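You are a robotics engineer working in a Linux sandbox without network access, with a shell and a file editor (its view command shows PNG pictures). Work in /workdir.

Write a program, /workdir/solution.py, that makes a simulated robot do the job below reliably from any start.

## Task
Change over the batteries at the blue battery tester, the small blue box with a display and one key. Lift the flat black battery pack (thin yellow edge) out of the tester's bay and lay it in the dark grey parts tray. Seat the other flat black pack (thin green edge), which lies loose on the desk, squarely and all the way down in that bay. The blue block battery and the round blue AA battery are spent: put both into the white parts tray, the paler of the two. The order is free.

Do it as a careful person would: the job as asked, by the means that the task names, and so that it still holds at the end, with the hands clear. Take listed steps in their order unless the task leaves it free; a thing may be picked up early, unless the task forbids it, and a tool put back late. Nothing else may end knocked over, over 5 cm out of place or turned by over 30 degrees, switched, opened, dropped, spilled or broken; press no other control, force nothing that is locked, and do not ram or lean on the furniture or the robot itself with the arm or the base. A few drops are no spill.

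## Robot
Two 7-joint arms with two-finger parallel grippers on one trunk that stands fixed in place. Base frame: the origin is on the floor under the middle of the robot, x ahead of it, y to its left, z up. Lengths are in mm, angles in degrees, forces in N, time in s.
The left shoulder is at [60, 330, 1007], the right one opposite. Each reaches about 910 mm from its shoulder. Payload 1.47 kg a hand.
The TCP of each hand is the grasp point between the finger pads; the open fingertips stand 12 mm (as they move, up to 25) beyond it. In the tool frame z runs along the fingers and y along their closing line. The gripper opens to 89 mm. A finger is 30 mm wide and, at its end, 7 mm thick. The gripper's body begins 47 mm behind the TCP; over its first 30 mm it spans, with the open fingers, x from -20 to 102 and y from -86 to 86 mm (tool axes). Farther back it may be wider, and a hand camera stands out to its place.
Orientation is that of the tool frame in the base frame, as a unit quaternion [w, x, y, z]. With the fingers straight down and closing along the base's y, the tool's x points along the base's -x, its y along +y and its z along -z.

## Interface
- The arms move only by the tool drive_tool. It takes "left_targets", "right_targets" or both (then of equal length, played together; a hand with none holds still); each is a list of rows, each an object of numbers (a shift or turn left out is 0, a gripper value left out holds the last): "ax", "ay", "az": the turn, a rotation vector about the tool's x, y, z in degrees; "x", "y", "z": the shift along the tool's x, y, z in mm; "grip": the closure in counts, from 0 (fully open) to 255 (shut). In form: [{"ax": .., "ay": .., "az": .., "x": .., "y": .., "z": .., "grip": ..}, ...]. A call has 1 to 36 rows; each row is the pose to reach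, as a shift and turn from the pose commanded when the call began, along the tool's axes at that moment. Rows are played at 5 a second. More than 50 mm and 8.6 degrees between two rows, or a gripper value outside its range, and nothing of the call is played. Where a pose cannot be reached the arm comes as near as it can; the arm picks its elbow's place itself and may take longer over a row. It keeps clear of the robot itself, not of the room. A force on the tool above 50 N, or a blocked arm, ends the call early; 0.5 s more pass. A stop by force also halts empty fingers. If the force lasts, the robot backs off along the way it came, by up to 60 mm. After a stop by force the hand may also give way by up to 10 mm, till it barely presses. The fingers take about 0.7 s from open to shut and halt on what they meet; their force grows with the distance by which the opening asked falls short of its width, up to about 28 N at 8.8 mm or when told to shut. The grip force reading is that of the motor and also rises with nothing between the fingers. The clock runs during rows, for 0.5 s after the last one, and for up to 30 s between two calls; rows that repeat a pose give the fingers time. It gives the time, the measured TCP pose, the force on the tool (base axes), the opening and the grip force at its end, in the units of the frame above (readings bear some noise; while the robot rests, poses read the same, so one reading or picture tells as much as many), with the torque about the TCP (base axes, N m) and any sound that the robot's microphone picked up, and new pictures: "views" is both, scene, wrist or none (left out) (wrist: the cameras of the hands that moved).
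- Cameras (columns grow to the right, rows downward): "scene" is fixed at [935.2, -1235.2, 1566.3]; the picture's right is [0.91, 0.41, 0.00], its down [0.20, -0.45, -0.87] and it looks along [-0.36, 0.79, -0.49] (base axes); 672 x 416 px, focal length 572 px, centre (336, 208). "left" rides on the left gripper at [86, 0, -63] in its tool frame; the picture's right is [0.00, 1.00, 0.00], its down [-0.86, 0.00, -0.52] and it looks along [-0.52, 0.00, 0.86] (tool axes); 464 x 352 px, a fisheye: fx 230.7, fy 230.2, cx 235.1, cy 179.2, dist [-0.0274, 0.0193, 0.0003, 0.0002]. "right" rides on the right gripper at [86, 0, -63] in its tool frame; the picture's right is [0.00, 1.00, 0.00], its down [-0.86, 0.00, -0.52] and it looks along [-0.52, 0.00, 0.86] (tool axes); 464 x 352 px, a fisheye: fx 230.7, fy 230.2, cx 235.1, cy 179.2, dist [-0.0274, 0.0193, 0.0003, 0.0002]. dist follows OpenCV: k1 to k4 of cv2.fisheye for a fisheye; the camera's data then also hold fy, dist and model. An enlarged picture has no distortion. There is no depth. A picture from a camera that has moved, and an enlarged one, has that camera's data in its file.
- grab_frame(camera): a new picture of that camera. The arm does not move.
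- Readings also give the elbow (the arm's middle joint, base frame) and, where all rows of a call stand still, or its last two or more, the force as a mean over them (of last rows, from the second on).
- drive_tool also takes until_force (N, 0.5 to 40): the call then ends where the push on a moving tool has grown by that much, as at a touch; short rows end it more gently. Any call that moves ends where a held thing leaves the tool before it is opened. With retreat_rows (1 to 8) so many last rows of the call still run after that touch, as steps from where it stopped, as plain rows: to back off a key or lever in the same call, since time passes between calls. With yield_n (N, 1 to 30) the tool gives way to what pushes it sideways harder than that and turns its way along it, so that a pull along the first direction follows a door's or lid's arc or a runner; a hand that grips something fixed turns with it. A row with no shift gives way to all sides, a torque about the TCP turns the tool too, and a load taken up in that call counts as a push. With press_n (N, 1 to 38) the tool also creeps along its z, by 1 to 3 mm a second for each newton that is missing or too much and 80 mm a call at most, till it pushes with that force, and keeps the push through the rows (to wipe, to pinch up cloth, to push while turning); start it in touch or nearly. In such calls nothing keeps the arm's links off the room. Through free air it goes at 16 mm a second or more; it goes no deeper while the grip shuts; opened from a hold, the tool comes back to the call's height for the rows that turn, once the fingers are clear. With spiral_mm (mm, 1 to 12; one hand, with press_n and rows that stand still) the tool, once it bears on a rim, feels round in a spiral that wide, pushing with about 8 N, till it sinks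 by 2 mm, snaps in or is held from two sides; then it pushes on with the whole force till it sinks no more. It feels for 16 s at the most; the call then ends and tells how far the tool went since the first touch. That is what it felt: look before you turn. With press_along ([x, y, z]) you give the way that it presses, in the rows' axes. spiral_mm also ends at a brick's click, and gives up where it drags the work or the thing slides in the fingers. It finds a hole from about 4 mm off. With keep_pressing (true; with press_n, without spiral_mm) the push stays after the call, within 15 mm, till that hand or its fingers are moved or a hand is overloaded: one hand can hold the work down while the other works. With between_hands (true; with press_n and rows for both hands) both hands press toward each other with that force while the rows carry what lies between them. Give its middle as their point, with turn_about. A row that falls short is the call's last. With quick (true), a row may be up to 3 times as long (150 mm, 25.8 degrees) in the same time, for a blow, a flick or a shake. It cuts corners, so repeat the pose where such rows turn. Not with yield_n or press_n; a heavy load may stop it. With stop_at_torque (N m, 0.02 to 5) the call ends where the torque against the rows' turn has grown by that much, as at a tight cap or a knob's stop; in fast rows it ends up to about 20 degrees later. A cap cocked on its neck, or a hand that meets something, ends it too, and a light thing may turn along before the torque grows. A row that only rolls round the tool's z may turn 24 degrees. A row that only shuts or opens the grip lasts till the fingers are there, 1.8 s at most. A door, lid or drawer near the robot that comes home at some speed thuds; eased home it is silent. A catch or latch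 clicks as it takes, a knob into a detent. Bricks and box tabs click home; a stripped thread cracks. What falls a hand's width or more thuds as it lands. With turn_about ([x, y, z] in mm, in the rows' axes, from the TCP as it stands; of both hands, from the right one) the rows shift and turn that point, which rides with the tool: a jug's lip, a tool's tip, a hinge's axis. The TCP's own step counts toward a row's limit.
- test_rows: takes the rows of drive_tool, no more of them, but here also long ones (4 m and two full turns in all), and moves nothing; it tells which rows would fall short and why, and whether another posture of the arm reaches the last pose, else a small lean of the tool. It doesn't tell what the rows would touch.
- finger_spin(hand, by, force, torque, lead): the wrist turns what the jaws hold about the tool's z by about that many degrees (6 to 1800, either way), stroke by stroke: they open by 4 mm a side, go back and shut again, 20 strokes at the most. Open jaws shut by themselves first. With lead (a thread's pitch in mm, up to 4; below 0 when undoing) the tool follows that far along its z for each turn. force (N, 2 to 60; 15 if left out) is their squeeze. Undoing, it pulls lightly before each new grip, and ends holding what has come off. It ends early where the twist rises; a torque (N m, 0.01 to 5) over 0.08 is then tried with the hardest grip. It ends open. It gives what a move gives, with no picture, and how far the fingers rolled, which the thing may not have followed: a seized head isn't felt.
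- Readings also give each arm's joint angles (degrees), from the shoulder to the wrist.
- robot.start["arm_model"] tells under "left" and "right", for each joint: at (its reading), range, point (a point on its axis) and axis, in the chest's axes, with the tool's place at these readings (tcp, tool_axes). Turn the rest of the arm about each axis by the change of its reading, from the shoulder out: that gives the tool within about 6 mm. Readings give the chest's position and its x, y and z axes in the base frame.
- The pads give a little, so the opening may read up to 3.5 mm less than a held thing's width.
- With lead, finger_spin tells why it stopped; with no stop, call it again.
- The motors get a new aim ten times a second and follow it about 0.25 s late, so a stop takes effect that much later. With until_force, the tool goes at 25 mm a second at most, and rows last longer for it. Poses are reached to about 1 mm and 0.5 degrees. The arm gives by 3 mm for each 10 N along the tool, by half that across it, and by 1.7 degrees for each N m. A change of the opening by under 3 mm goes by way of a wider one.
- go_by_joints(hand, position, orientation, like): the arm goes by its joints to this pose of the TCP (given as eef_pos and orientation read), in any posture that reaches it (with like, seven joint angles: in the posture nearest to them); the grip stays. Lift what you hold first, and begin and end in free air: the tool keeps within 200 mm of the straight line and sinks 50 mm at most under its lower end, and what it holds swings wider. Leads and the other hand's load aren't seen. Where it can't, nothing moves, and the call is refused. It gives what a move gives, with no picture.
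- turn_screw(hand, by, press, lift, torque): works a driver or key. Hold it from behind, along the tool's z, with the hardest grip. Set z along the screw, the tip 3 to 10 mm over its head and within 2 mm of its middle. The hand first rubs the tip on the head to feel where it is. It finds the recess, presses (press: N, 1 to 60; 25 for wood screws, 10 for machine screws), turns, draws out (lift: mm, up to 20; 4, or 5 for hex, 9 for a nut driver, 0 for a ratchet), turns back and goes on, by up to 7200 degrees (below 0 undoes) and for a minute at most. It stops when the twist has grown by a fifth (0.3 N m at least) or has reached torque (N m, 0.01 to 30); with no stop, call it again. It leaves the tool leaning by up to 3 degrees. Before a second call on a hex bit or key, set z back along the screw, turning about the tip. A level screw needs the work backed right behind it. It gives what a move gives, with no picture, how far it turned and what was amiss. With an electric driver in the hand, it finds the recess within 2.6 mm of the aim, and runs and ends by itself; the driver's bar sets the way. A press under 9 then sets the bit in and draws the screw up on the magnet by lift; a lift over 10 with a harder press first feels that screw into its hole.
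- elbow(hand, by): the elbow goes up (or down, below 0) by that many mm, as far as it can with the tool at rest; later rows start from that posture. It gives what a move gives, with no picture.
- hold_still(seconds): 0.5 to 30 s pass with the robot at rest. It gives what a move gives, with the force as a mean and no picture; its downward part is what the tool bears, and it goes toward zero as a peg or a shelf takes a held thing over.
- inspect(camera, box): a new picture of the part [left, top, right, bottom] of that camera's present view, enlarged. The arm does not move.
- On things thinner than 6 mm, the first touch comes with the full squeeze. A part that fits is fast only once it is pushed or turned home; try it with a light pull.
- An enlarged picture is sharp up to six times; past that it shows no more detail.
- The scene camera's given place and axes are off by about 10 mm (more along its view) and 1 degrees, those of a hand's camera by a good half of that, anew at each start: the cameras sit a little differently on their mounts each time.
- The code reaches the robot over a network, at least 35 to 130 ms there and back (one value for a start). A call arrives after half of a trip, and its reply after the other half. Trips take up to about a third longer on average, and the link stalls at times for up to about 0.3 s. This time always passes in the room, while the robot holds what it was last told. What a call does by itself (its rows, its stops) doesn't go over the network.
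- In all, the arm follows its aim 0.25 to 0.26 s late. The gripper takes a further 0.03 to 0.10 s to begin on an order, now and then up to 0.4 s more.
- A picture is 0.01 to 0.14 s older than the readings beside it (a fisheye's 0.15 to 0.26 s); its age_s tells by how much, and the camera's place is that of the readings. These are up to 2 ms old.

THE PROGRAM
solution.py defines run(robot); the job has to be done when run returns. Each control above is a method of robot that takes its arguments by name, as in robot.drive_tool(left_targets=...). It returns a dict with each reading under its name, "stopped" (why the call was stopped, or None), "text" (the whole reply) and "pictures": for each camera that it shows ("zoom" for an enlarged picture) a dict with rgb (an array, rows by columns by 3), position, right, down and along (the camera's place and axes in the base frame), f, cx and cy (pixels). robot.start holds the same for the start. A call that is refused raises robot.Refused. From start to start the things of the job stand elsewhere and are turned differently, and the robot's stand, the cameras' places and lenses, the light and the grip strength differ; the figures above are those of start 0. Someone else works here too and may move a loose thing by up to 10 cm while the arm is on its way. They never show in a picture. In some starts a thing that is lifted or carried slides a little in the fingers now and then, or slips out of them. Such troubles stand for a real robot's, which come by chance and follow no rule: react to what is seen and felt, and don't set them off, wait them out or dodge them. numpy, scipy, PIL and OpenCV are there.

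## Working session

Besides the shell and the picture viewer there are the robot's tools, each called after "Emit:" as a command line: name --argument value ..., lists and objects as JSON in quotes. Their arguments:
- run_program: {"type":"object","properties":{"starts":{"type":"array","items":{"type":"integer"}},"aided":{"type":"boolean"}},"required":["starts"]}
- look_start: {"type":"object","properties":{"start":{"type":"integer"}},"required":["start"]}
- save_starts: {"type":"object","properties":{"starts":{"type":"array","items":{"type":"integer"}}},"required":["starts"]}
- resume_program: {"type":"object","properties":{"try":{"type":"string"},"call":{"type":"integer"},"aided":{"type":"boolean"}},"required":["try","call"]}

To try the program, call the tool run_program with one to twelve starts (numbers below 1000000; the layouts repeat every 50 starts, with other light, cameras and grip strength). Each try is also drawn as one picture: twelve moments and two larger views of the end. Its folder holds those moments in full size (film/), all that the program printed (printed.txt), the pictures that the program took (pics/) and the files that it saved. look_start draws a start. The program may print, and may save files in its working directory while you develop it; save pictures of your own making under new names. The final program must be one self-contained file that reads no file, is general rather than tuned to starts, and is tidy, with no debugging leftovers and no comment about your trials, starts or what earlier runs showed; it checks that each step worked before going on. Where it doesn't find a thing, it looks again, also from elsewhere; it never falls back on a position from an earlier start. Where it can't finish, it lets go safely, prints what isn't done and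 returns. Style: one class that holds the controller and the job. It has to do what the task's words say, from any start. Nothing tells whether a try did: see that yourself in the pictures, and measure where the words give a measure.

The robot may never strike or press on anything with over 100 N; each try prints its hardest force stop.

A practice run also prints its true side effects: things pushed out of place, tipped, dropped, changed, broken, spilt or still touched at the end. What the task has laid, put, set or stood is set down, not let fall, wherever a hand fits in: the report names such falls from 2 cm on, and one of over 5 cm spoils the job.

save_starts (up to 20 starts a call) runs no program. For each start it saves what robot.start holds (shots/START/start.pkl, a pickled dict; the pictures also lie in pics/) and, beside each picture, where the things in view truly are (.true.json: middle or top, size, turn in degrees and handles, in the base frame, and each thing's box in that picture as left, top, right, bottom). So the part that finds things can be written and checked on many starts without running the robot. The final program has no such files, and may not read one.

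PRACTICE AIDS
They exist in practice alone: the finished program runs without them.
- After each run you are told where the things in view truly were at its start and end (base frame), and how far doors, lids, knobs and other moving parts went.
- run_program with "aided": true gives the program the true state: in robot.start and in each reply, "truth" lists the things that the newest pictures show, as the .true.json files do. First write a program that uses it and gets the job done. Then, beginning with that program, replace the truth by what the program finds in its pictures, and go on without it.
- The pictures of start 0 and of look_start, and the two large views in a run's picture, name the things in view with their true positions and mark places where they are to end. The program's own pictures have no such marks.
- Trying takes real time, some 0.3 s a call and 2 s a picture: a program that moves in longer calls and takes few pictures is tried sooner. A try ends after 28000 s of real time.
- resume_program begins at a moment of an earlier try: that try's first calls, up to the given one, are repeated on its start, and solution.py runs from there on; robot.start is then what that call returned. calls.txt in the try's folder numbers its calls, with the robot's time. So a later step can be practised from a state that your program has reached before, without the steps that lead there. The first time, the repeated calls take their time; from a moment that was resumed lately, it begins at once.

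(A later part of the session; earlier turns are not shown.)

```bash
cd /workdir; ls; cmp solution.py final_033.py && echo same; wc -l solution.py part_*.py; cat mk.sh
```

```text
cal.pkl
cal_test.py
dev_collect.py
dev_drop.py
dev_log.py
dev_shift.py
dev_tight.py
dev_x.py
e1.py
e2.py
e3.py
e4.py
e5.py
e6.py
e7.py
e8.py
e9.py
ed.py
final_021.py
final_027.py
final_032.py
final_033.py
last.py
lg.sh
lib0.py
mk.sh
mont.py
off.py
part_base.py
part_base_027.bak
part_find.py
part_job.py
part_job_027.bak
part_vision.py
pics
pk.py
runs
shots
show.py
show2.py
sm.py
solution.py
st.py
start0
sv.py
t.py
t10.py
t11.py
t12.py
t13.py
t14.py
t15.py
t16.py
t17.py
t18.py
t19.py
t2.py
t20.py
t3.py
t4.py
t5.py
t6.py
t7.py
t8.py
t9.py
v
same
  1214 solution.py
   358 part_base.py
   218 part_find.py
   499 part_job.py
   139 part_vision.py
  2428 total
cat part_base.py part_vision.py part_find.py part_job.py $1 > solution.py
```

```bash
cd /workdir; cat part_job.py
```

```text
    # ---------------------------------------------------------------- keeping track of the things

    def taken(self, name, pose):
        """Whether another thing of the same colour is known to lie there."""
        return any(other != name and OUTLINE[other][0] == OUTLINE[name][0]
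                   and self.outside(known, SIZE[other], pose[:3, 3]) < 2 for other, known in self.things.items())

    def lies_on(self, other, pose):
        return other in self.things and self.outside(self.things[other], SIZE[other], pose[:3, 3]) < 0

    def locate(self, view, name, reach, exactly=True):
        """Notes where the thing is if the view shows it within reach of its last place; tells whether it does.

        Printed things are known exactly by their print only, but for a yellow pack that may have fallen on its face.
        """
        expected, printed = self.things[name], PRINT.get(name) in self.prints
        pose = self.read_print(view, name, expected, reach) if printed else None
        if pose is None:
            if printed and exactly and not (name == "yellow pack" and name in self.dropped):
                return False
            fits = self.outlines(view, name, expected[:2, 3], reach)
            pose = next((pose for _, pose in fits if not self.taken(name, pose)), None)
            if pose is None:
                return False
            ends_alike = printed or name not in ("tester", "AA battery")
            if ends_alike and pose[:2, 0] @ expected[:2, 0] < 0:
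                pose = pose @ self.pose(turn=(0, 0, 180))
        self.things[name] = self.level(*pose[:3, 3], self.yaw_of(pose)) if self.tilt_of(pose) < 4 else pose
        return True

    def locate_contents(self, view, holder, before):
        """Looks again for the things that lay in a tray or in the tester when it stood at the pose before."""
        held = [holding[0] for holding in self.holding.values() if holding]
        for name, pose in self.things.items():
            if name in GOAL and name not in held and self.outside(before, SIZE[holder], pose[:3, 3]) < 0:
                self.things[name] = self.things[holder] @ np.linalg.inv(before) @ pose
                self.locate(view, name, 60)

    def examine(self, name, skew=0.0):
        """Looks closely at the thing and its neighbours; returns the last view, or None if it is not there."""
        expected = self.things[name]
        hand = self.go_over(expected[:3, 3], 210, skew)
        view = self.look(hand, expected[:3, 3], 170)
        for other, pose in self.things.items():
            if other != name and self.apart(pose, expected) < 120 and (name in GOAL or not self.lies_on(name, pose)):
                self.locate(view, other, 60 if other == "tester" else 15)
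        if not self.locate(view, name, 15, exactly=False) and not self.locate(view, name, 120, exactly=False):
            return None
        centre = self.things[name][:3, 3]
        if self.apart(self.things[name], expected) > 30:
            hand = self.go_over(centre, 210, skew)
        view = self.look(hand, centre, max(SIZE[name]) / 2 + 28)
        if not self.locate(view, name, 20):
            return None
        if name not in GOAL:
            self.locate_contents(view, name, expected)
        return view

    def survey(self, names, stations):
        """Looks over the desk from high up; returns the places where each thing may be, the likeliest first."""
        sightings = {name: [] for name in names}
        for x, y in stations:
            view = self.look(self.go_over((x, y, self.desk), 400), (x, y, self.desk), 240)
            for name in names:
                sightings[name] += self.outlines(view, name, (x, y), 240)
        return {name: [pose for _, pose in sorted(fits, key=lambda fit: -fit[0])] for name, fits in sightings.items()}

    def guesses(self, name):
        """Where to look for the thing, and from which side: at its last place, then all over the desk."""
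        if name in self.things:
            known = self.things[name]
            yield from ((known, skew) for skew in (0, 50, -50))
        for stations in SURVEYS:
            poses = [pose for pose in self.survey([name], stations)[name] if not self.taken(name, pose)]
            yield from ((pose, 0) for pose in poses[:3])

    def find(self, name):
        """Looks for the thing till it is seen from close by; returns that view."""
        for guess, skew in self.guesses(name):
            self.things[name] = guess
            view = self.examine(name, skew)
            if view is not None:
                return view
        self.things.pop(name, None)
        raise RuntimeError(f"the {name} is nowhere to be seen")

    def take_stock(self):
        """Finds all things roughly, and learns the prints of the tester and of the pack that sits in its bay."""
        sightings = self.survey([name for name in SIZE if name != "yellow pack"], SURVEYS[0])
        if sightings["tester"]:
            self.things["tester"] = sightings["tester"][0]
        view = self.find("tester")
        tester = self.things["tester"]
        self.things["yellow pack"] = tester @ self.seat_in_tester
        self.learn("panel", view, tester, SIZE["tester"], 0.25, [((BAY_X, 0, 0), (42, 60)), (KEY, KEY_SIZE)])
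        self.learn("label", view, self.things["yellow pack"], SIZE["yellow pack"], 0.2)
        for name, poses in sightings.items():
            poses = [pose for pose in poses if not self.taken(name, pose)]
            if poses:
                self.things.setdefault(name, poses[0])

    def free_spots(self, name):
        """Places near the thing where a fresh picture shows bare desk all round, the nearest first."""
        pose, pitch = self.things[name], 2.0
        middle = self.level(*(pose[:2, 3] + (600, 0)) / 2, self.desk)
        view = self.look(self.go_over(middle[:3, 3], 380), middle[:3, 3], 240)
        rgb, valid = self.flatten(view, middle, 220, pitch)
        redness, blueness, _ = np.moveaxis(self.tints(cv2.blur(rgb, (3, 3))) - self.desk_tint[view["hand"]], -1, 0)
        points = self.apply(middle, self.on_plane(np.argwhere(valid >= 0), valid.shape, pitch)).reshape(rgb.shape)
        bare = (np.abs(redness) < 0.07) & (np.abs(redness + blueness) < 0.06) & (valid > 0)
        bare = cv2.medianBlur((bare | (self.outside(pose, SIZE[name], points) < 10)).astype(np.uint8), 3)
        free = pitch * cv2.distanceTransform(np.pad(bare, 1), cv2.DIST_L2, 5)[1:-1, 1:-1]
        spots = points[::10, ::10][free[::10, ::10] > max(SIZE[name]) / 2 + 22]
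        return sorted(spots + (0, 0, SIZE[name][2]), key=lambda spot: np.linalg.norm(spot - pose[:3, 3]))

    # ---------------------------------------------------------------- planning

    def grasps(self, name):
        """All ways to hold the thing: its middle in the middle of the patch that the pads touch or, once it has been
        dropped and may lie by a wall, near an end of that patch."""
        length, width, _ = SIZE[name]
        depth, grasps = GRIP_DEPTH[name], []
        for lean, turn in itertools.product(range(0, 43, 3), (0, 90, 180, 270)):
            cos, tan = np.cos(np.radians(lean)), np.tan(np.radians(lean)) + 1e-6
            back = -depth / 2 * tan
            front = min(back + 30 / cos, depth / 2 / tan)
            span, spare = length if turn % 180 else width, (front - back) / 2 - 4
            corner = self.apply(self.downward(0, lean), (-15, 0, self.fingertip(span)))
            for end in (0, -1, 1) if name in self.dropped and spare > 3 else (0,):
                shift = end * spare * (1 if turn < 180 else -1) - (back + front) / 2
                tool = self.pose(turn=(0, 0, turn)) @ self.pose((shift, 0, -depth) - corner) @ self.downward(0, lean)
                kind = (name, span, end)
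                cost = lean / 10 + (3 if turn % 180 else 0) + 1.5 * abs(end) + 2 * self.failed_grips.count(kind)
                grasps += [{"hand": hand, "tool": tool, "span": span, "kind": kind, "cost": cost} for hand in SIDE]
        return grasps

    def in_bay(self, pose):
        return "tester" in self.things and self.alike(pose, self.things["tester"] @ self.seat_in_tester, 3, 4)

    def underside(self, name, pose):
        grid = np.stack(np.meshgrid(np.linspace(-0.5, 0.5, 9), np.linspace(-0.5, 0.5, 9), -1), -1)
        return self.apply(pose, grid.reshape(-1, 3) * SIZE[name])

    def gap(self, name, pose, points):
        """The least gap between the points and the neighbours that the thing has at this pose."""
        gaps = [99.0]
        for other, place in self.things.items():
            size = SIZE[other]
            if other == name or self.apart(place, pose) > 150:
                continue
            if other == "tester" and self.lies_on(other, pose):
                place, size = place @ self.pose(KEY), KEY_SIZE
            gap = self.outside(place, size, points[points[:, 2] < place[2, 3] + 1])
            gaps += list(np.maximum(gap, -TRAY_WALL - gap) if "tray" in other else gap)
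        return min(gaps)

    def room(self, name, pose, grasp):
        """The least gap between the opened fingers and other things; -inf with a tray's wall between the fingers."""
        half, tip = (grasp["span"] + PLAY) / 2, self.fingertip(grasp["span"])
        x, side, outer, up = np.meshgrid(np.linspace(-15, 15, 5), (-1, 1), (0, 1), (0, 5, 10, 15, 20))
        points = np.stack([x, side * (half + outer * (7 + up / 4)), tip - up], -1).reshape(-1, 3)
        points = self.apply(pose @ grasp["tool"], points)
        for other, place in self.things.items():
            if "tray" in other and points[:, 2].min() < place[2, 3] + 1:
                inner, outer = sorted(self.outside(place, SIZE[other], points).reshape(2, -1).mean(axis=1))
                if inner < -2.5 and outer > 0.5:
                    return -np.inf
        return self.gap(name, pose, points)

    def effort(self, name, pose, grasp, placing=False, least_room=1.0):
        """How awkward it is to hold the thing so at this pose; inf where the arm cannot or there is no room.

        In the bay a pack is held by its short sides only, clear of the key and with the panel in the camera's view.
        """
        tool = pose @ grasp["tool"]
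        strain = self.strain(grasp["hand"], tool)
        if strain < np.inf:
            strain = max(strain, self.strain(grasp["hand"], self.raised(tool, HOVER)))
        if strain == np.inf or (abs(self.yaw_of(grasp["tool"])) > 45 and self.in_bay(pose)):
            return np.inf
        room = self.room(name, pose, grasp)
        if placing:
            room = min(room, self.gap(name, pose, self.underside(name, pose)))
        return strain + max(7 - room, 0) / 2 if room > least_room else np.inf

    def usable(self, name, pose, grasps, least_room=1.0):
        """The grasps that can take the thing at this pose, the effort added to their cost."""
        rated = [dict(grasp, cost=grasp["cost"] + self.effort(name, pose, grasp, least_room=least_room))
                 for grasp in grasps]
        return [grasp for grasp in rated if grasp["cost"] < np.inf]

    def places(self, name):
        """The poses in which the thing may end."""
        goal = self.things[GOAL[name]]
        if GOAL[name] == "tester":
            return [goal @ self.seat_in_tester]
        top = SIZE[name][2] + TRAY_FLOOR - SIZE[GOAL[name]][2]
        return [goal @ self.level(slot, 0, top, yaw + skew)
                for slot in SLOTS[name] for yaw in (90, 270) for skew in (0, -12, 12, -22, 22)]

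    def aloft(self, name, pose):
        """The pose of a thing at the height where it is carried."""
        height = CARRY_HEIGHT[name] + (SIZE[name][1] - SIZE[name][2] if self.may_stand_on_edge(name) else 0)
        return self.raised(pose, self.desk + height - self.corners(pose, SIZE[name])[:, 2].min())

    def plan(self, name, start, grasps, places):
        """The easiest grasp and place such that the arm can carry the thing there from the start, or None."""
        options = [(grasp["cost"] + self.effort(name, place, grasp, placing=True) + self.apart(start, place) / 100,
                    grasp, place) for grasp in grasps for place in places]
        options = sorted((option for option in options if option[0] < np.inf), key=lambda option: option[0])
        for _, grasp, place in options[:40]:
            if self.route(grasp["hand"], *(self.aloft(name, pose) @ grasp["tool"] for pose in (start, place))):
                return grasp, place
        return None

    def detour(self, name, first):
        """One of these grasps and a free place from which a second one can take the thing to its goal, or None."""
        start, places = self.things[name], self.places(name)
        second = [grasp for grasp in self.grasps(name)
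                  if any(self.effort(name, place, grasp, placing=True) < np.inf for place in places)]
        for spot in self.free_spots(name)[:120] if first and second else []:
            stops = [self.level(*spot, yaw) for yaw in range(0, 360, 20)]
            stops = [stop for stop in stops if any(self.effort(name, stop, grasp) < 0.7 for grasp in second)]
            plan = self.plan(name, start, first, stops)
            if plan and self.plan(name, plan[1], self.usable(name, plan[1], second), places):
                return plan
        return None

    def way_out(self, name):
        """How to set the shut fingers on the thing's top, and a free shift to where a grasp has room; or None."""
        grasps, (x, y) = self.grasps(name), self.things[name][:2, 3]
        start = self.level(x, y, self.desk + SIZE[name][2], self.yaw_of(self.things[name]))
        touches = [dict(grasp, tool=self.raised(grasp["tool"], GRIP_DEPTH[name] + 2), span=0)
                   for grasp in grasps if grasp["kind"][2] == 0]
        touches, options = self.usable(name, self.things[name], touches), []
        for distance, heading in itertools.product((20, 40), np.radians(range(0, 360, 30))):
            shift = self.pose(distance * np.array([np.cos(heading), np.sin(heading), 0]))
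            end = shift @ start
            gaps = [self.gap(name, pose, self.underside(name, pose)) for pose in [start] + self.line(start, end, 5)]
            if min(gaps) > min(gaps[0], 2) - 1 and gaps[-1] > 3:
                cost = distance / 40 + min([grasp["cost"] for grasp in self.usable(name, end, grasps)], default=np.inf)
                options += [(cost + touch["cost"], touch, shift) for touch in self.usable(name, end, touches)]
        cost, touch, shift = min(options, key=lambda option: option[0], default=(np.inf, None, None))
        return (touch, shift) if cost < np.inf else None

    # ---------------------------------------------------------------- handling

    def held(self, hand):
        """The pose of what the hand holds."""
        return self.tool(hand) @ self.holding[hand][1]

    def grips(self, hand):
        return -5 < self.opening(hand) - self.holding[hand][2] < 3

    def check_grip(self, hand):
        if not self.grips(hand):
            raise RuntimeError("it is not between the fingers")

    def finger_depth(self, hand, pose, opening):
        """How far the fingertips, at this opening, reach below the top of a thing at this pose."""
        corners = [(x, y * (opening / 2 + 7), self.fingertip(opening)) for x in (-15, 15) for y in (-1, 1)]
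        return -self.apply(np.linalg.inv(pose) @ self.tool(hand), corners)[:, 2].min()

    def doubt(self, name):
        """Breaks off a step to look for the thing anew, unless that was done before and showed it at this place."""
        if not any(other == name and self.apart(pose, self.things[name]) < 5 for other, pose in self.doubts):
            self.doubts.append((name, self.things[name]))
            raise RuntimeError(f"the {name} is not seen where it was")

    def approach(self, name, grasp):
        """Brings the hand over the thing and looks again, since it may have been moved meanwhile."""
        hand, expected = grasp["hand"], self.things[name]
        hover = self.raised(expected @ grasp["tool"], HOVER)
        self.reach_out(hand, self.within_reach(hand, self.raised(hover, self.desk + FREE_HEIGHT - hover[2, 3])))
        self.move(hand, hover)
        view = self.look(hand, expected[:3, 3], 55)
        found, seen = self.locate(view, name, 15), self.things[name]
        across = hover[:3, 1] @ (seen - expected)[:3, 3]
        turned = self.wrap(2 * (self.yaw_of(seen) - self.yaw_of(expected))) / 2
        unmoved = found and self.apart(seen, expected) < 16 and abs(across) < 5 and abs(turned) < 10
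        if name not in PRINT or not unmoved:
            self.things[name] = expected                # an outline is measured better from straight above
        if not unmoved and name not in self.dropped:    # what leans on a rim looks different from here
            self.doubt(name)

    def pick(self, name, grasp):
        """Lowers the opened fingers round the thing, no deeper than they feel room, and grips it."""
        hand, span, pose, depth = grasp["hand"], grasp["span"], self.things[name], GRIP_DEPTH[name]
        self.move(hand, self.raised(pose @ grasp["tool"], HOVER - 10), span + PLAY)
        if self.lower(hand, depth + 1 - self.finger_depth(hand, pose, span + PLAY)):
            depth = min(depth, self.finger_depth(hand, pose, span + PLAY) + 0.6)
        may_lean = name in self.dropped and name not in PRINT
        if depth < 0.45 * GRIP_DEPTH[name] and not may_lean:
            self.failed_grips.append(grasp["kind"])
            raise RuntimeError("the fingers met something beside it")
        self.move(hand, self.raised(pose @ grasp["tool"], GRIP_DEPTH[name] - depth))
        self.set_fingers(hand, span - SQUEEZE if name in PRINT else 0)
        if name not in PRINT and self.opening(hand) > SIZE[name][2] - 4:
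            span = min(span, self.opening(hand))    # it may lie on another side than it seems to
        self.holding[hand] = (name, np.linalg.inv(self.tool(hand)) @ pose, span)
        if not self.grips(hand):
            self.failed_grips.append(grasp["kind"])
            raise RuntimeError("the fingers have missed it")

    def carry(self, hand, place):
        """Lifts the held thing with the hardest grip and takes it, low over the desk, to above this place."""
        name, in_hand, _ = self.holding[hand]
        lifted, end = (self.aloft(name, pose) @ np.linalg.inv(in_hand) for pose in (self.held(hand), place))
        self.move(hand, lifted, opening=0, stride=5.0)
        route = self.route(hand, lifted, end) or self.route(hand, lifted, end, slack=6.0)
        if route is None:
            raise RuntimeError("the arm has no way there")
        self.travel(hand, route)
        self.check_grip(hand)

    def let_go(self, hand):
        """Opens the fingers a little, notes where the thing should be, and lifts them clear of it."""
        name, _, span = self.holding[hand]
        pose = self.held(hand)
        if not self.grips(hand):
            self.dropped.add(name)
            pose[2, 3], span = self.desk + SIZE[name][2], 0
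        self.things[name], self.holding[hand] = self.level(*pose[:3, 3], self.yaw_of(pose)), None
        self.set_fingers(hand, max(span, self.opening(hand)) + PLAY)
        self.drive(hand, self.line(self.aim[hand], self.raised(self.aim[hand], 20), 5))

    def lay(self, hand, place):
        """Lowers the held thing till it rests at the height of this place, and lets go."""
        self.lower(hand, self.held(hand)[2, 3] - place[2, 3] + 4)
        self.check_grip(hand)
        if self.held(hand)[2, 3] - place[2, 3] > 8:
            raise RuntimeError("something is in the way below it")
        self.let_go(hand)

    def lay_in_tray(self, hand, place):
        """Looks past the held thing whether its tray is still there, and lays it in."""
        tray = GOAL[self.holding[hand][0]]
        expected = self.things[tray]
        fits = self.fit_outline(self.look(hand, expected[:3, 3], 100), tray, TRAY_OUTLINE, expected[:2, 3], 12)
        if not any(self.alike(pose @ self.pose(turn=(0, 0, turn)), expected, 8, 6)
                   for _, pose in fits for turn in (0, 180)):
            self.doubt(tray)
        self.lay(hand, place)

    def see_held_pack(self, hand):
        """The held pack's pose and its seat, from one picture, so that the camera's errors cancel."""
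        name, _, span = self.holding[hand]
        self.check_grip(hand)
        view = dict(self.look(hand, self.apply(self.things["tester"], (BAY_X, 0, 0)), 60), holding=None)
        pack = self.read_print(view, name, self.held(hand), 20)
        if pack is None:
            raise RuntimeError("it is not to be seen in the hand")
        self.holding[hand] = (name, np.linalg.inv(view["tool"]) @ pack, span)
        if not self.locate(view, "tester", 30):
            raise RuntimeError("the tester is not to be seen")
        return pack, self.things["tester"] @ self.seat_in_tester

    def seat(self, hand):
        """Steers the held pack over the bay by sight, lowers it in, lets go and presses it home."""
        pack, seat = self.see_held_pack(hand)
        for tries in range(8):
            above = self.raised(seat, BAY_DEPTH + 3) @ np.linalg.inv(self.holding[hand][1])
            higher = self.raised(above, 4)
            self.travel(hand, self.line(self.aim[hand], higher, 5) + [above])
            pack, seat = self.see_held_pack(hand)
            if not self.fits_bay(pack, seat, 0.6 + 0.1 * tries):
                continue
            self.lower(hand, pack[2, 3] - seat[2, 3] + 1.5)
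            pack, seat = self.see_held_pack(hand)
            fingers_down = self.finger_depth(hand, seat, self.opening(hand)) > self.seat_in_tester[2, 3] - 1.3
            if self.fits_bay(pack, seat, 1.5) and (fingers_down or pack[2, 3] - seat[2, 3] < BAY_DEPTH - 2):
                self.let_go(hand)
                self.set_fingers(hand, 0)
                self.lower(hand, 4 - self.finger_depth(hand, seat, 0), force=4.0)
                return
            self.move(hand, self.raised(self.aim[hand], 8), stride=3.0)
        raise RuntimeError("it does not go into the bay")

    def fits_bay(self, pack, seat, tolerance):
        """Whether the pack is level and none of its corners is farther than this beside its place in the bay."""
        size = SIZE["green pack"]
        miss = self.corners(np.linalg.inv(seat) @ pack, size) - self.corners(np.eye(4), size)
        return np.abs(miss[:4, :2]).max() < tolerance and self.tilt_of(pack) < 3

    def slide(self, name):
        """Draws the thing out of a tight place with the shut fingers pressed lightly on its top."""
        way = self.way_out(name)
        if way is None:
            raise RuntimeError("no grip takes it to its place")
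        touch, shift = way
        hand, pose = touch["hand"], self.things[name]
        self.approach(name, touch)
        self.set_fingers(hand, 0)
        if not self.lower(hand, 4 - self.finger_depth(hand, pose, 0)) or self.finger_depth(hand, pose, 0) < -4:
            raise RuntimeError("the fingers have missed its top")
        start = self.aim[hand]
        self.drive(hand, [start] * 4 + self.line(start, shift @ start, 2), press_n=5.0,
                   press_along=(-start[2, :3]).tolist())
        self.things[name] = shift @ pose

    def recover(self):
        """After a failed step: sets a held thing down where it came from, or else where it is."""
        for hand in SIDE:
            if self.holding[hand]:
                name = self.holding[hand][0]
                try:
                    self.check_grip(hand)
                    self.carry(hand, self.things[name])
                except self.troubles:
                    pass
                if self.grips(hand):
                    drop = self.held(hand)[2, 3] - SIZE[name][2] - self.desk + 4
                    self.lower(hand, drop, slowly=drop)
                self.let_go(hand)

    # ---------------------------------------------------------------- the job

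    def is_home(self, name):
        """Finds the thing and its goal, and tells whether it lies in it as it should."""
        goal = GOAL[name]
        self.find(goal)
        view = self.find(name)
        if goal == "tester":
            if self.apart(self.things[name], self.things[goal]) > 40:
                return False
            pack, tester = (self.read_print(view, part, self.things[part], 10) for part in (name, goal))
            return pack is not None and tester is not None and self.alike(pack, tester @ self.seat_in_tester, 1.6, 2.5)
        _, length, width, middle, _, _ = OUTLINE[name]
        corners = self.corners(self.things[name] @ self.pose((middle, 0, 0)), (length, width, 0))
        margin = 1.5 if self.tilt_of(self.things[name]) < 4 else -3.0   # what leans has to keep off the rim
        return self.outside(self.things[goal], SIZE[goal], corners).max() < margin

    def transfer(self, name):
        """Takes the thing to its goal or, where no single grip does that, to a place where it is easier to take."""
        start, grasps = self.things[name], self.grasps(name)
        untried = [grasp for grasp in grasps if grasp["kind"] not in self.failed_grips]
        grasps = self.usable(name, start, grasps) or self.usable(name, start, untried, least_room=-8.0)
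        direct = self.plan(name, start, grasps, self.places(name))
        plan = direct or self.detour(name, grasps)
        if plan is None:
            return self.slide(name)
        grasp, place = plan
        hand = grasp["hand"]
        self.approach(name, grasp)
        self.pick(name, grasp)
        self.carry(hand, place)
        if not direct:
            self.lay(hand, place)
        elif GOAL[name] == "tester":
            self.seat(hand)
        else:
            self.lay_in_tray(hand, place)

    def bring_home(self, name):
        """Works on one thing till it is seen in its place; returns how many tries that took, or None if it is not."""
        for tries in range(7):
            try:
                if self.is_home(name):
                    return tries
                if name == "green pack" and self.lies_on("tester", self.things.get("yellow pack", np.eye(4))):
                    return None
                if tries < 6:
                    self.transfer(name)
            except self.troubles as trouble:
                print(f"{name}: {trouble}")
                self.recover()
                if name not in self.things or GOAL[name] not in self.things:
                    return None
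        return None

    def run(self):
        """Goes through the things till one round finds them all in place."""
        undone = list(GOAL)
        try:
            for hand in ("right", "left"):
                self.calibrate(hand)
            self.take_stock()
            for _ in range(3):
                tries = {name: self.bring_home(name) for name in GOAL}
                undone = [name for name in GOAL if tries[name] is None]
                if all(count == 0 for count in tries.values()):
                    break
        except self.troubles as trouble:
            print(f"Giving up: {trouble}")
        for hand in SIDE:
            try:
                self.recover()
                self.park(hand)
            except self.troubles as trouble:
                print(f"The {hand} hand is not parked: {trouble}")
        for name in undone:
            print(f"Not done: the {name} is not seen in the {GOAL[name]}.")
        if not undone:
            print("Done: all four batteries are seen in their places.")


def run(robot):
    BatteryChange(robot).run()
```

```bash
cd /workdir; cat part_base.py
```

```text
"""Battery change-over at the cell tester (lengths in mm, angles in degrees, poses 4 x 4)."""
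import itertools

import cv2
import numpy as np
from scipy.optimize import least_squares
from scipy.spatial.transform import Rotation

# The robot.
SIDE = {"left": 1, "right": -1}
UPPER_ARM, FOREARM, WRIST_OFFSET, HAND_LENGTH = 297.7, 351.2, 76.0, 247.0
WRIST_NEAREST, WRIST_FARTHEST = 230.0, 637.0    # from the shoulder, with the elbow neither folded nor straight
FULL_OPENING = 89.0
ROW_KEYS = ("x", "y", "z", "ax", "ay", "az")
CAMERA_MOUNT = np.array([[0, -0.856, -0.517, 86], [1, 0, 0, 0], [0, -0.517, 0.856, -63], [0, 0, 0, 1]])

# The things. Each has its origin in the middle of its top; the fingers close best along its y.
SIZE = {"tester": (88, 84, 18), "grey tray": (110, 80, 16), "white tray": (110, 80, 16),
        "yellow pack": (35, 53, 7), "green pack": (35, 53, 7), "block battery": (48, 26, 17.5),
        "AA battery": (50, 14.3, 14.3)}
BAY_X, BAY_DEPTH = 12.0, 4.0        # the bay lies this far from the tester's middle, away from display and key
KEY, KEY_SIZE = (-25, -24, 3), (20, 20, 3)
STRIPE_X = 16.0                     # a pack's coloured stripe runs along its edge on this side
TRAY_WALL, TRAY_FLOOR = 5.0, 1.0

# The job: where each thing goes, how far from a tray's middle it may lie, how deep it is gripped, and how high it
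# travels: so low that it cannot fall far, yet clear of the trays and the tester should it slide down in the fingers.
GOAL = {"block battery": "white tray", "AA battery": "white tray", "yellow pack": "grey tray", "green pack": "tester"}
SLOTS = {"block battery": (-19, 19), "AA battery": (-23, 23, -28, 28), "yellow pack": (0,)}
GRIP_DEPTH = {"block battery": 14.0, "AA battery": 12.8, "yellow pack": 4.0, "green pack": 4.0}
CARRY_HEIGHT = {"block battery": 33.0, "AA battery": 36.0, "yellow pack": 26.0, "green pack": 26.0}
PLAY = 8.0              # the fingers stand this much wider than what they take or leave
SQUEEZE = 14.0          # the fingers first close only so much beyond a pack's width, lest a miss drag the tester
HOVER = 50.0            # height of the last look before a grip
FREE_HEIGHT = 120.0     # from here up the arm may swing by its joints

# Looking. The desk's height is only guessed for the first pictures and then measured.
DESK_GUESS = 750.0
CALIBRATION_SPOTS = ((680, 140), (620, 40), (720, 240))
CALIBRATION_VIEWS = (((0, 0, 0), 230, 0, 18), ((0, 100, 0), 220, 0, 15), ((-20, 0, 0), 210, 70, 30),
                     ((0, 0, 0), 280, 0, 38), ((-20, 0, 0), 210, -70, 30), ((0, -100, 0), 220, 0, 15),
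                     ((-70, 0, 0), 220, 0, 0))      # aim beside the spot, distance, yaw, lean
SURVEYS = (((620, 330), (620, 0), (620, -330)),
           ((480, -480), (480, -160), (480, 160), (480, 480)),
           ((760, 480), (760, 160), (760, -160), (760, -480)))

# What a thing looks like from above: the colour, length, width and middle (x) of its outline, the height of the
# walls that add to it, and marks (colour, how much of it, weight, points). A tray's outer walls may take on the
# desk's colour, so half of their height counts.
TRAY_OUTLINE = ("grey", 110, 80, 0, 8, [("blue", 0, 0.5, [(x, y) for x in (-45, 0, 45) for y in (-32, 32)])])
PACK_OUTLINE = ("black", 35, 53, 0, 7, [("black", 1, 0.3, [(x, y) for x in (-8, 0, 8) for y in (-16, 0, 16)])])
BLOCK_MARKS = [("small blue", 1, 0.5, [(0, 0), (12, 0), (-12, 0)])]
BLOCK_ON_EDGE = ("small blue", 44.5, 17.5, 0, 26, BLOCK_MARKS)
OUTLINE = {
    "tester": ("blue", 88, 84, 0, 15, [("blue", 0, 0.5, [(x, y) for x in (-1, 12, 25) for y in (-20, 0, 20)]),
                                       ("blue", 1, 0.3, [(-10, -20), (-10, 0), (-10, 20), (-26, -8), (32.5, 0)])]),
    "grey tray": TRAY_OUTLINE, "white tray": TRAY_OUTLINE, "yellow pack": PACK_OUTLINE, "green pack": PACK_OUTLINE,
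    "block battery": ("small blue", 44.5, 26, 0, 17.5, BLOCK_MARKS),
    "AA battery": ("small blue", 39, 14.3, 5, 0, [("grey", 1, 0.15, [(-20, 0), (-20, 3), (-20, -3)])])}
SHADE = {"grey tray": (-1.5, -0.04), "white tray": (-0.04, 1.0)}    # lightness beside the desk's
PRINT = {"tester": "panel", "yellow pack": "label", "green pack": "label"}
PATCH = 11              # half the side of a matched patch, in cells


class BatteryChange:
    """Finds the things with the hand cameras and does the job; a step that fails raises RuntimeError."""

    def __init__(self, robot):
        self.robot = robot
        self.troubles = (RuntimeError, robot.Refused, np.linalg.LinAlgError, cv2.error)
        self.readings = robot.start
        self.at_rest = False
        self.aim = {hand: self.tool(hand) for hand in SIDE}
        self.aim_readings = dict.fromkeys(SIDE, 1)
        self.desk = DESK_GUESS
        self.mount_error, self.desk_tint = {}, {}
        self.prints, self.things = {}, {}
        self.holding = {"left": None, "right": None}    # name, its pose in the tool's frame, width between the pads
        self.failed_grips = []                          # kinds of grasp, once for each failure
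        self.dropped = set()                            # things that may lie askew, on another side or by a wall
        self.doubts = []                                # names and poses that a look on the way has called in question
        self.seat_in_tester = self.pose((BAY_X, 0, SIZE["green pack"][2] - BAY_DEPTH))

    # ---------------------------------------------------------------- geometry

    @staticmethod
    def pose(position=(0, 0, 0), turn=None):
        """A pose from a position and a rotation vector."""
        pose = np.eye(4)
        pose[:3, 3] = position
        if turn is not None:
            pose[:3, :3] = cv2.Rodrigues(np.radians(turn))[0]
        return pose

    @staticmethod
    def apply(pose, points):
        return np.asarray(points, float) @ pose[:3, :3].T + pose[:3, 3]

    @staticmethod
    def turn_of(pose):
        return Rotation.from_matrix(pose[:3, :3]).as_rotvec(degrees=True)

    @staticmethod
    def yaw_of(pose):
        return np.degrees(np.arctan2(pose[1, 0], pose[0, 0]))

    @staticmethod
    def tilt_of(pose):
        return np.degrees(np.arccos(np.clip(pose[2, 2], -1, 1)))

    @staticmethod
    def wrap(angle):
        return (angle + 180) % 360 - 180

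    @staticmethod
    def apart(first, second):
        """The distance between two poses along the desk."""
        return np.linalg.norm(first[:2, 3] - second[:2, 3])

    def alike(self, first, second, distance, angle):
        step = np.linalg.inv(first) @ second
        return np.linalg.norm(step[:3, 3]) < distance and np.linalg.norm(self.turn_of(step)) < angle

    def outside(self, pose, size, points):
        """How far the points lie outside a thing's outline; below 0 within it."""
        beyond = np.abs(self.apply(np.linalg.inv(pose), points)[..., :2]) - np.array(size[:2]) / 2
        return np.linalg.norm(np.maximum(beyond, 0), axis=-1) + np.minimum(beyond.max(axis=-1), 0)

    def corners(self, pose, size):
        """The corners of a thing, those of its top first."""
        return self.apply(pose, np.array([(x, y, z) for z in (0, -1) for x in (-0.5, 0.5) for y in (-0.5, 0.5)]) * size)

    def level(self, x, y, z, yaw=0.0):
        return self.pose((x, y, z), (0, 0, yaw))

    def raised(self, pose, by):
        return self.pose((0, 0, by)) @ pose

    def downward(self, yaw, lean):
        """The tool pointing down, its camera on the side given by yaw, the fingers leaning that way."""
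        return self.pose(turn=(0, 0, yaw)) @ self.pose(turn=(180, 0, 0)) @ self.pose(turn=(0, lean, 0))

    def line(self, start, end, stride):
        """Poses along a straight line, the end included."""
        shift, turn = end[:3, 3] - start[:3, 3], self.turn_of(np.linalg.inv(start) @ end)
        count = int(max(1, np.ceil(np.linalg.norm(shift) / stride), np.ceil(np.linalg.norm(turn) / 7)))
        return [self.pose(shift * k / count) @ start @ self.pose(turn=turn * k / count) for k in range(1, count + 1)]

    # ---------------------------------------------------------------- what the arms can do

    @staticmethod
    def fingertip(opening):
        """How far the fingertips stand beyond the TCP; they swing on links 55 mm long."""
        return np.sqrt(55.0 ** 2 - (opening / 2 - 9.0) ** 2) - 30.0

    def shoulder(self, hand):
        return np.array(self.robot.start["chest position"]) + self.robot.start["arm_model"][hand]["point"][0]

    def bearing(self, hand, pose):
        dx, dy = pose[:2, 3] - self.shoulder(hand)[:2]
        return np.degrees(np.arctan2(dy, dx))

    def twist(self, hand, tool):
        """The tool's yaw relative to the arm's direction; the last joint ends near +-175."""
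        return self.wrap(self.yaw_of(tool) - self.bearing(hand, tool))

    def wrist(self, hand, tool):
        """Where the wrist is, seen from the shoulder, with the tool at this pose."""
        along = tool[:3, 2]
        flange = tool[:3, 3] - HAND_LENGTH * along - self.shoulder(hand)
        across = flange - (flange @ along) * along
        return flange - WRIST_OFFSET * across / np.linalg.norm(across)

    def posture(self, hand, tool):
        """Rough joint angles for this pose with the elbow up."""
        wrist = self.wrist(hand, tool)
        span = np.clip(np.linalg.norm(wrist), 100, WRIST_FARTHEST)
        rise = np.degrees(np.arcsin(np.clip(wrist[2] / span, -1, 1)))
        upper = np.degrees(np.arccos((span ** 2 + UPPER_ARM ** 2 - FOREARM ** 2) / (2 * span * UPPER_ARM)))
        bend = np.degrees(np.arccos((span ** 2 - UPPER_ARM ** 2 - FOREARM ** 2) / (2 * UPPER_ARM * FOREARM)))
        outward = np.degrees(np.arcsin(tool[:2, 2] @ wrist[:2] / np.linalg.norm(wrist[:2])))
        second, fourth = 80 - rise - upper, bend + 23
        sign = np.sign(self.robot.start["arm_model"][hand]["axis"][0][2])
        return [float(angle) for angle in (sign * self.bearing(hand, tool), second, 0, fourth, 0,
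                                           180 - second - fourth - outward, -sign * self.twist(hand, tool))]

    def strain(self, hand, tool, slack=0.0):
        """How awkward this pose is for the arm; inf near the end of its reach or of a joint, or by slack nearer."""
        span, twist = np.linalg.norm(self.wrist(hand, tool)), abs(self.twist(hand, tool))
        if not WRIST_NEAREST - slack < span < WRIST_FARTHEST + slack or twist > 155 + slack:
            return np.inf
        bend = self.posture(hand, tool)[5]
        if bend < 22 - slack:
            return np.inf
        return max(span - 610, 0) / 15 + max(330 - span, 0) / 50 + max(40 - bend, 0) / 10 + (twist / 130) ** 2

    def within_reach(self, hand, tool):
        """The pose, drawn in toward the shoulder as far as the arm needs."""
        wrist = self.wrist(hand, tool)
        excess = max(np.linalg.norm(wrist) - WRIST_FARTHEST + 15, 0)
        return self.pose((*(-excess * wrist[:2] / np.linalg.norm(wrist[:2])), 0)) @ tool

    def route(self, hand, start, end, slack=0.0):
        """Poses from one tool pose to another within the arm's range, turning on the way or at a stop; or None."""
        turn = self.twist(hand, end) + self.bearing(hand, end) - self.twist(hand, start) - self.bearing(hand, start)
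        shift = end[:3, 3] - start[:3, 3]
        tilt = self.turn_of((self.pose(turn=(0, 0, turn)) @ start).T @ end)

        def at(gone, turned):
            pose = self.pose(turn=(0, 0, turn * turned)) @ start @ self.pose(turn=tilt * turned)
            pose[:3, 3] = start[:3, 3] + shift * gone
            return pose

        for stops in ([], [(1, 0)], [(0, 1)], [(0.5, 0), (0.5, 1)]):
            corners, poses = np.array([(0, 0), *stops, (1, 1)], float), []
            for first, second in zip(corners, corners[1:]):
                gone, turned = second - first
                count = 1 + int(max(gone * np.linalg.norm(shift) / 25, turned * (abs(turn) + np.linalg.norm(tilt)) / 7))
                poses += [at(*share) for share in np.linspace(first, second, count + 1)[1:]]
            if all(self.strain(hand, pose, slack) < np.inf for pose in poses[1:]):
                return poses
        return None

    # ---------------------------------------------------------------- moving

    def tool(self, hand):
        w, x, y, z = self.readings[hand + "_orientation"]
        return self.pose(self.readings[hand + "_eef_pos"], Rotation.from_quat([x, y, z, w]).as_rotvec(degrees=True))

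    def opening(self, hand):
        return self.readings[hand + "_gripper_width"]

    def note_aim(self, hand, asked):
        """Rows start from the commanded pose, which the arm misses a little; it is averaged over the last moves."""
        tool = self.tool(hand)
        if asked is None or not self.alike(asked, tool, 2.5, 1.5):
            self.aim[hand], self.aim_readings[hand] = tool, 1
        else:
            count = self.aim_readings[hand] = min(self.aim_readings[hand] + 1, 5)
            miss = np.linalg.inv(asked) @ tool
            self.aim[hand] = asked @ self.pose(miss[:3, 3] / count, self.turn_of(miss) / count)

    def drive(self, hand, poses, opening=None, **options):
        """Plays the poses as rows; returns why the robot stopped early, or None."""
        self.at_rest = False
        grip = {} if opening is None else {"grip": float(np.clip(255 * (1 - opening / FULL_OPENING), 0, 255))}
        for first in range(0, len(poses), 24):
            some = poses[first:first + 24]
            steps = [np.linalg.inv(self.aim[hand]) @ pose for pose in some]
            rows = [dict(zip(ROW_KEYS, np.r_[step[:3, 3], self.turn_of(step)].tolist()), **grip) for step in steps]
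            self.readings = self.robot.drive_tool(**{hand + "_targets": rows}, **options)
            if self.readings["stopped"]:
                self.note_aim(hand, None)
                return self.readings["stopped"]
            if not all(np.allclose(step, np.eye(4)) for step in steps):
                self.note_aim(hand, some[-1])
        return None

    def travel(self, hand, poses, opening=None):
        """Plays the poses and checks that the tool has come to the last one, if need be with a second, slow move."""
        end = poses[-1]
        for _ in range(2):
            stopped = self.drive(hand, poses + [end], opening)
            if stopped:
                raise RuntimeError(stopped)
            if self.alike(self.tool(hand), end, 4, 3):
                return
            poses = self.line(self.aim[hand], end, 10) + [end]
        raise RuntimeError(f"the {hand} arm fell short")

    def move(self, hand, target, opening=None, stride=30.0):
        self.travel(hand, self.line(self.aim[hand], target, stride), opening)

    def set_fingers(self, hand, opening):
        self.drive(hand, [self.aim[hand]] * 5, opening)

    def lower(self, hand, drop, slowly=12.0, force=2.0):
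        """Sinks by so much, slowly over the last part, till the tool touches; tells whether it did."""
        start, brisk = self.aim[hand], max(drop - slowly, 0)
        depths = np.r_[np.arange(5, brisk, 5), np.arange(max(brisk, 1), drop, 1), drop]
        return self.drive(hand, [self.raised(start, -depth) for depth in depths], until_force=force) is not None

    def rise(self, hand):
        """Lifts the empty hand clear of all things and opens it."""
        tool = self.tool(hand)
        height = tool[2, 3] - self.desk
        if height < 60:
            self.drive(hand, self.line(tool, self.raised(tool, 65 - height), 15))
        if height < FREE_HEIGHT - 30 or self.opening(hand) < FULL_OPENING - 5:
            free = self.within_reach(hand, self.raised(tool, max(FREE_HEIGHT - height, 0)))
            self.drive(hand, self.line(self.tool(hand), free, 25) + [free], FULL_OPENING)

    def swing(self, hand, target):
        """Takes the empty hand to a pose in free air by the arm's joints."""
        self.rise(hand)
        x, y, z, w = Rotation.from_matrix(target[:3, :3]).as_quat()
        self.at_rest = False
        self.readings = self.robot.go_by_joints(
            hand=hand, position=target[:3, 3].tolist(), orientation=[float(v) for v in (w, x, y, z)],
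            like=self.posture(hand, target))
        self.aim_readings[hand] = 1
        self.note_aim(hand, target)
        if self.readings["stopped"]:
            raise RuntimeError(self.readings["stopped"])

    def park(self, hand):
        rest = self.pose((400, 530 * SIDE[hand], self.desk + 280)) @ self.downward(30 * SIDE[hand], 0)
        if not self.alike(self.tool(hand), rest, 20, 10):
            self.swing(hand, rest)

    def reach_out(self, hand, target):
        """Swings one hand to a pose, the other being out of its way; if need be by way of its own resting place."""
        self.park("left" if hand == "right" else "right")
        try:
            self.swing(hand, target)
        except self.robot.Refused:
            self.park(hand)
            self.swing(hand, target)

    # ---------------------------------------------------------------- pictures

    def viewpoint(self, centre, distance, yaw, lean):
        """The tool pose from which the centre is seen in the clear part of the picture, above the fingers."""
        tool = self.downward(yaw, lean)
        seen = self.apply(tool @ CAMERA_MOUNT, distance * np.array([0, -0.17, 0.985]))
        return self.pose(np.asarray(centre) - seen) @ tool

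    def go_over(self, centre, distance, skew=0.0, hands=SIDE):
        """Brings the best placed hand's camera over a place, as nearly straight above as it can; returns the hand."""
        options = []
        for hand in hands:
            for lean in range(0, 55, 3):
                tool = self.viewpoint(centre, distance, self.bearing(hand, self.pose(centre)) + skew, lean)
                near = self.within_reach(hand, tool)
                cost = self.strain(hand, near) + abs(lean - 21) / 10 + self.apart(near, tool) / 10
                options.append((cost + self.apart(self.tool(hand), near) / 600, hand, near))
        _, hand, tool = min(options, key=lambda option: option[0])
        if not self.alike(self.tool(hand), tool, 15, 5):
            self.reach_out(hand, tool)
        return hand

    def look(self, hand, centre, radius):
        """An enlarged picture of this part of the desk, taken at rest."""
        if not self.at_rest:
            self.readings, self.at_rest = self.robot.hold_still(seconds=0.7), True
        lens, mount_error = self.robot.start["pictures"][hand], self.mount_error.get(hand, np.eye(4))
        x, y, z = self.apply(np.linalg.inv(self.tool(hand) @ CAMERA_MOUNT @ mount_error), centre)
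        off_axis = np.hypot(x, y) + 1e-6
        middle = np.array([lens["cx"], lens["cy"]]) + lens["f"] * np.arctan2(off_axis, z) * np.array([x, y]) / off_axis
        half = np.clip(lens["f"] * np.arctan(radius / np.linalg.norm([x, y, z])), 35, 170)
        middle = np.clip(middle, half, np.array(lens["rgb"].shape[1::-1]) - half)
        box = [int(round(v)) for v in (*(middle - half), *(middle + half))]
        picture = self.robot.inspect(camera=hand, box=box)["pictures"]["zoom"]
        given = np.eye(4)
        given[:3] = np.column_stack([picture[key] for key in ("right", "down", "along", "position")])
        return {"hand": hand, "rgb": picture["rgb"], "f": picture["f"], "given": given, "camera": given @ mount_error,
                "centre": np.array([picture["cx"], picture["cy"]]), "tool": self.tool(hand),
                "opening": self.opening(hand), "holding": self.holding[hand]}
```

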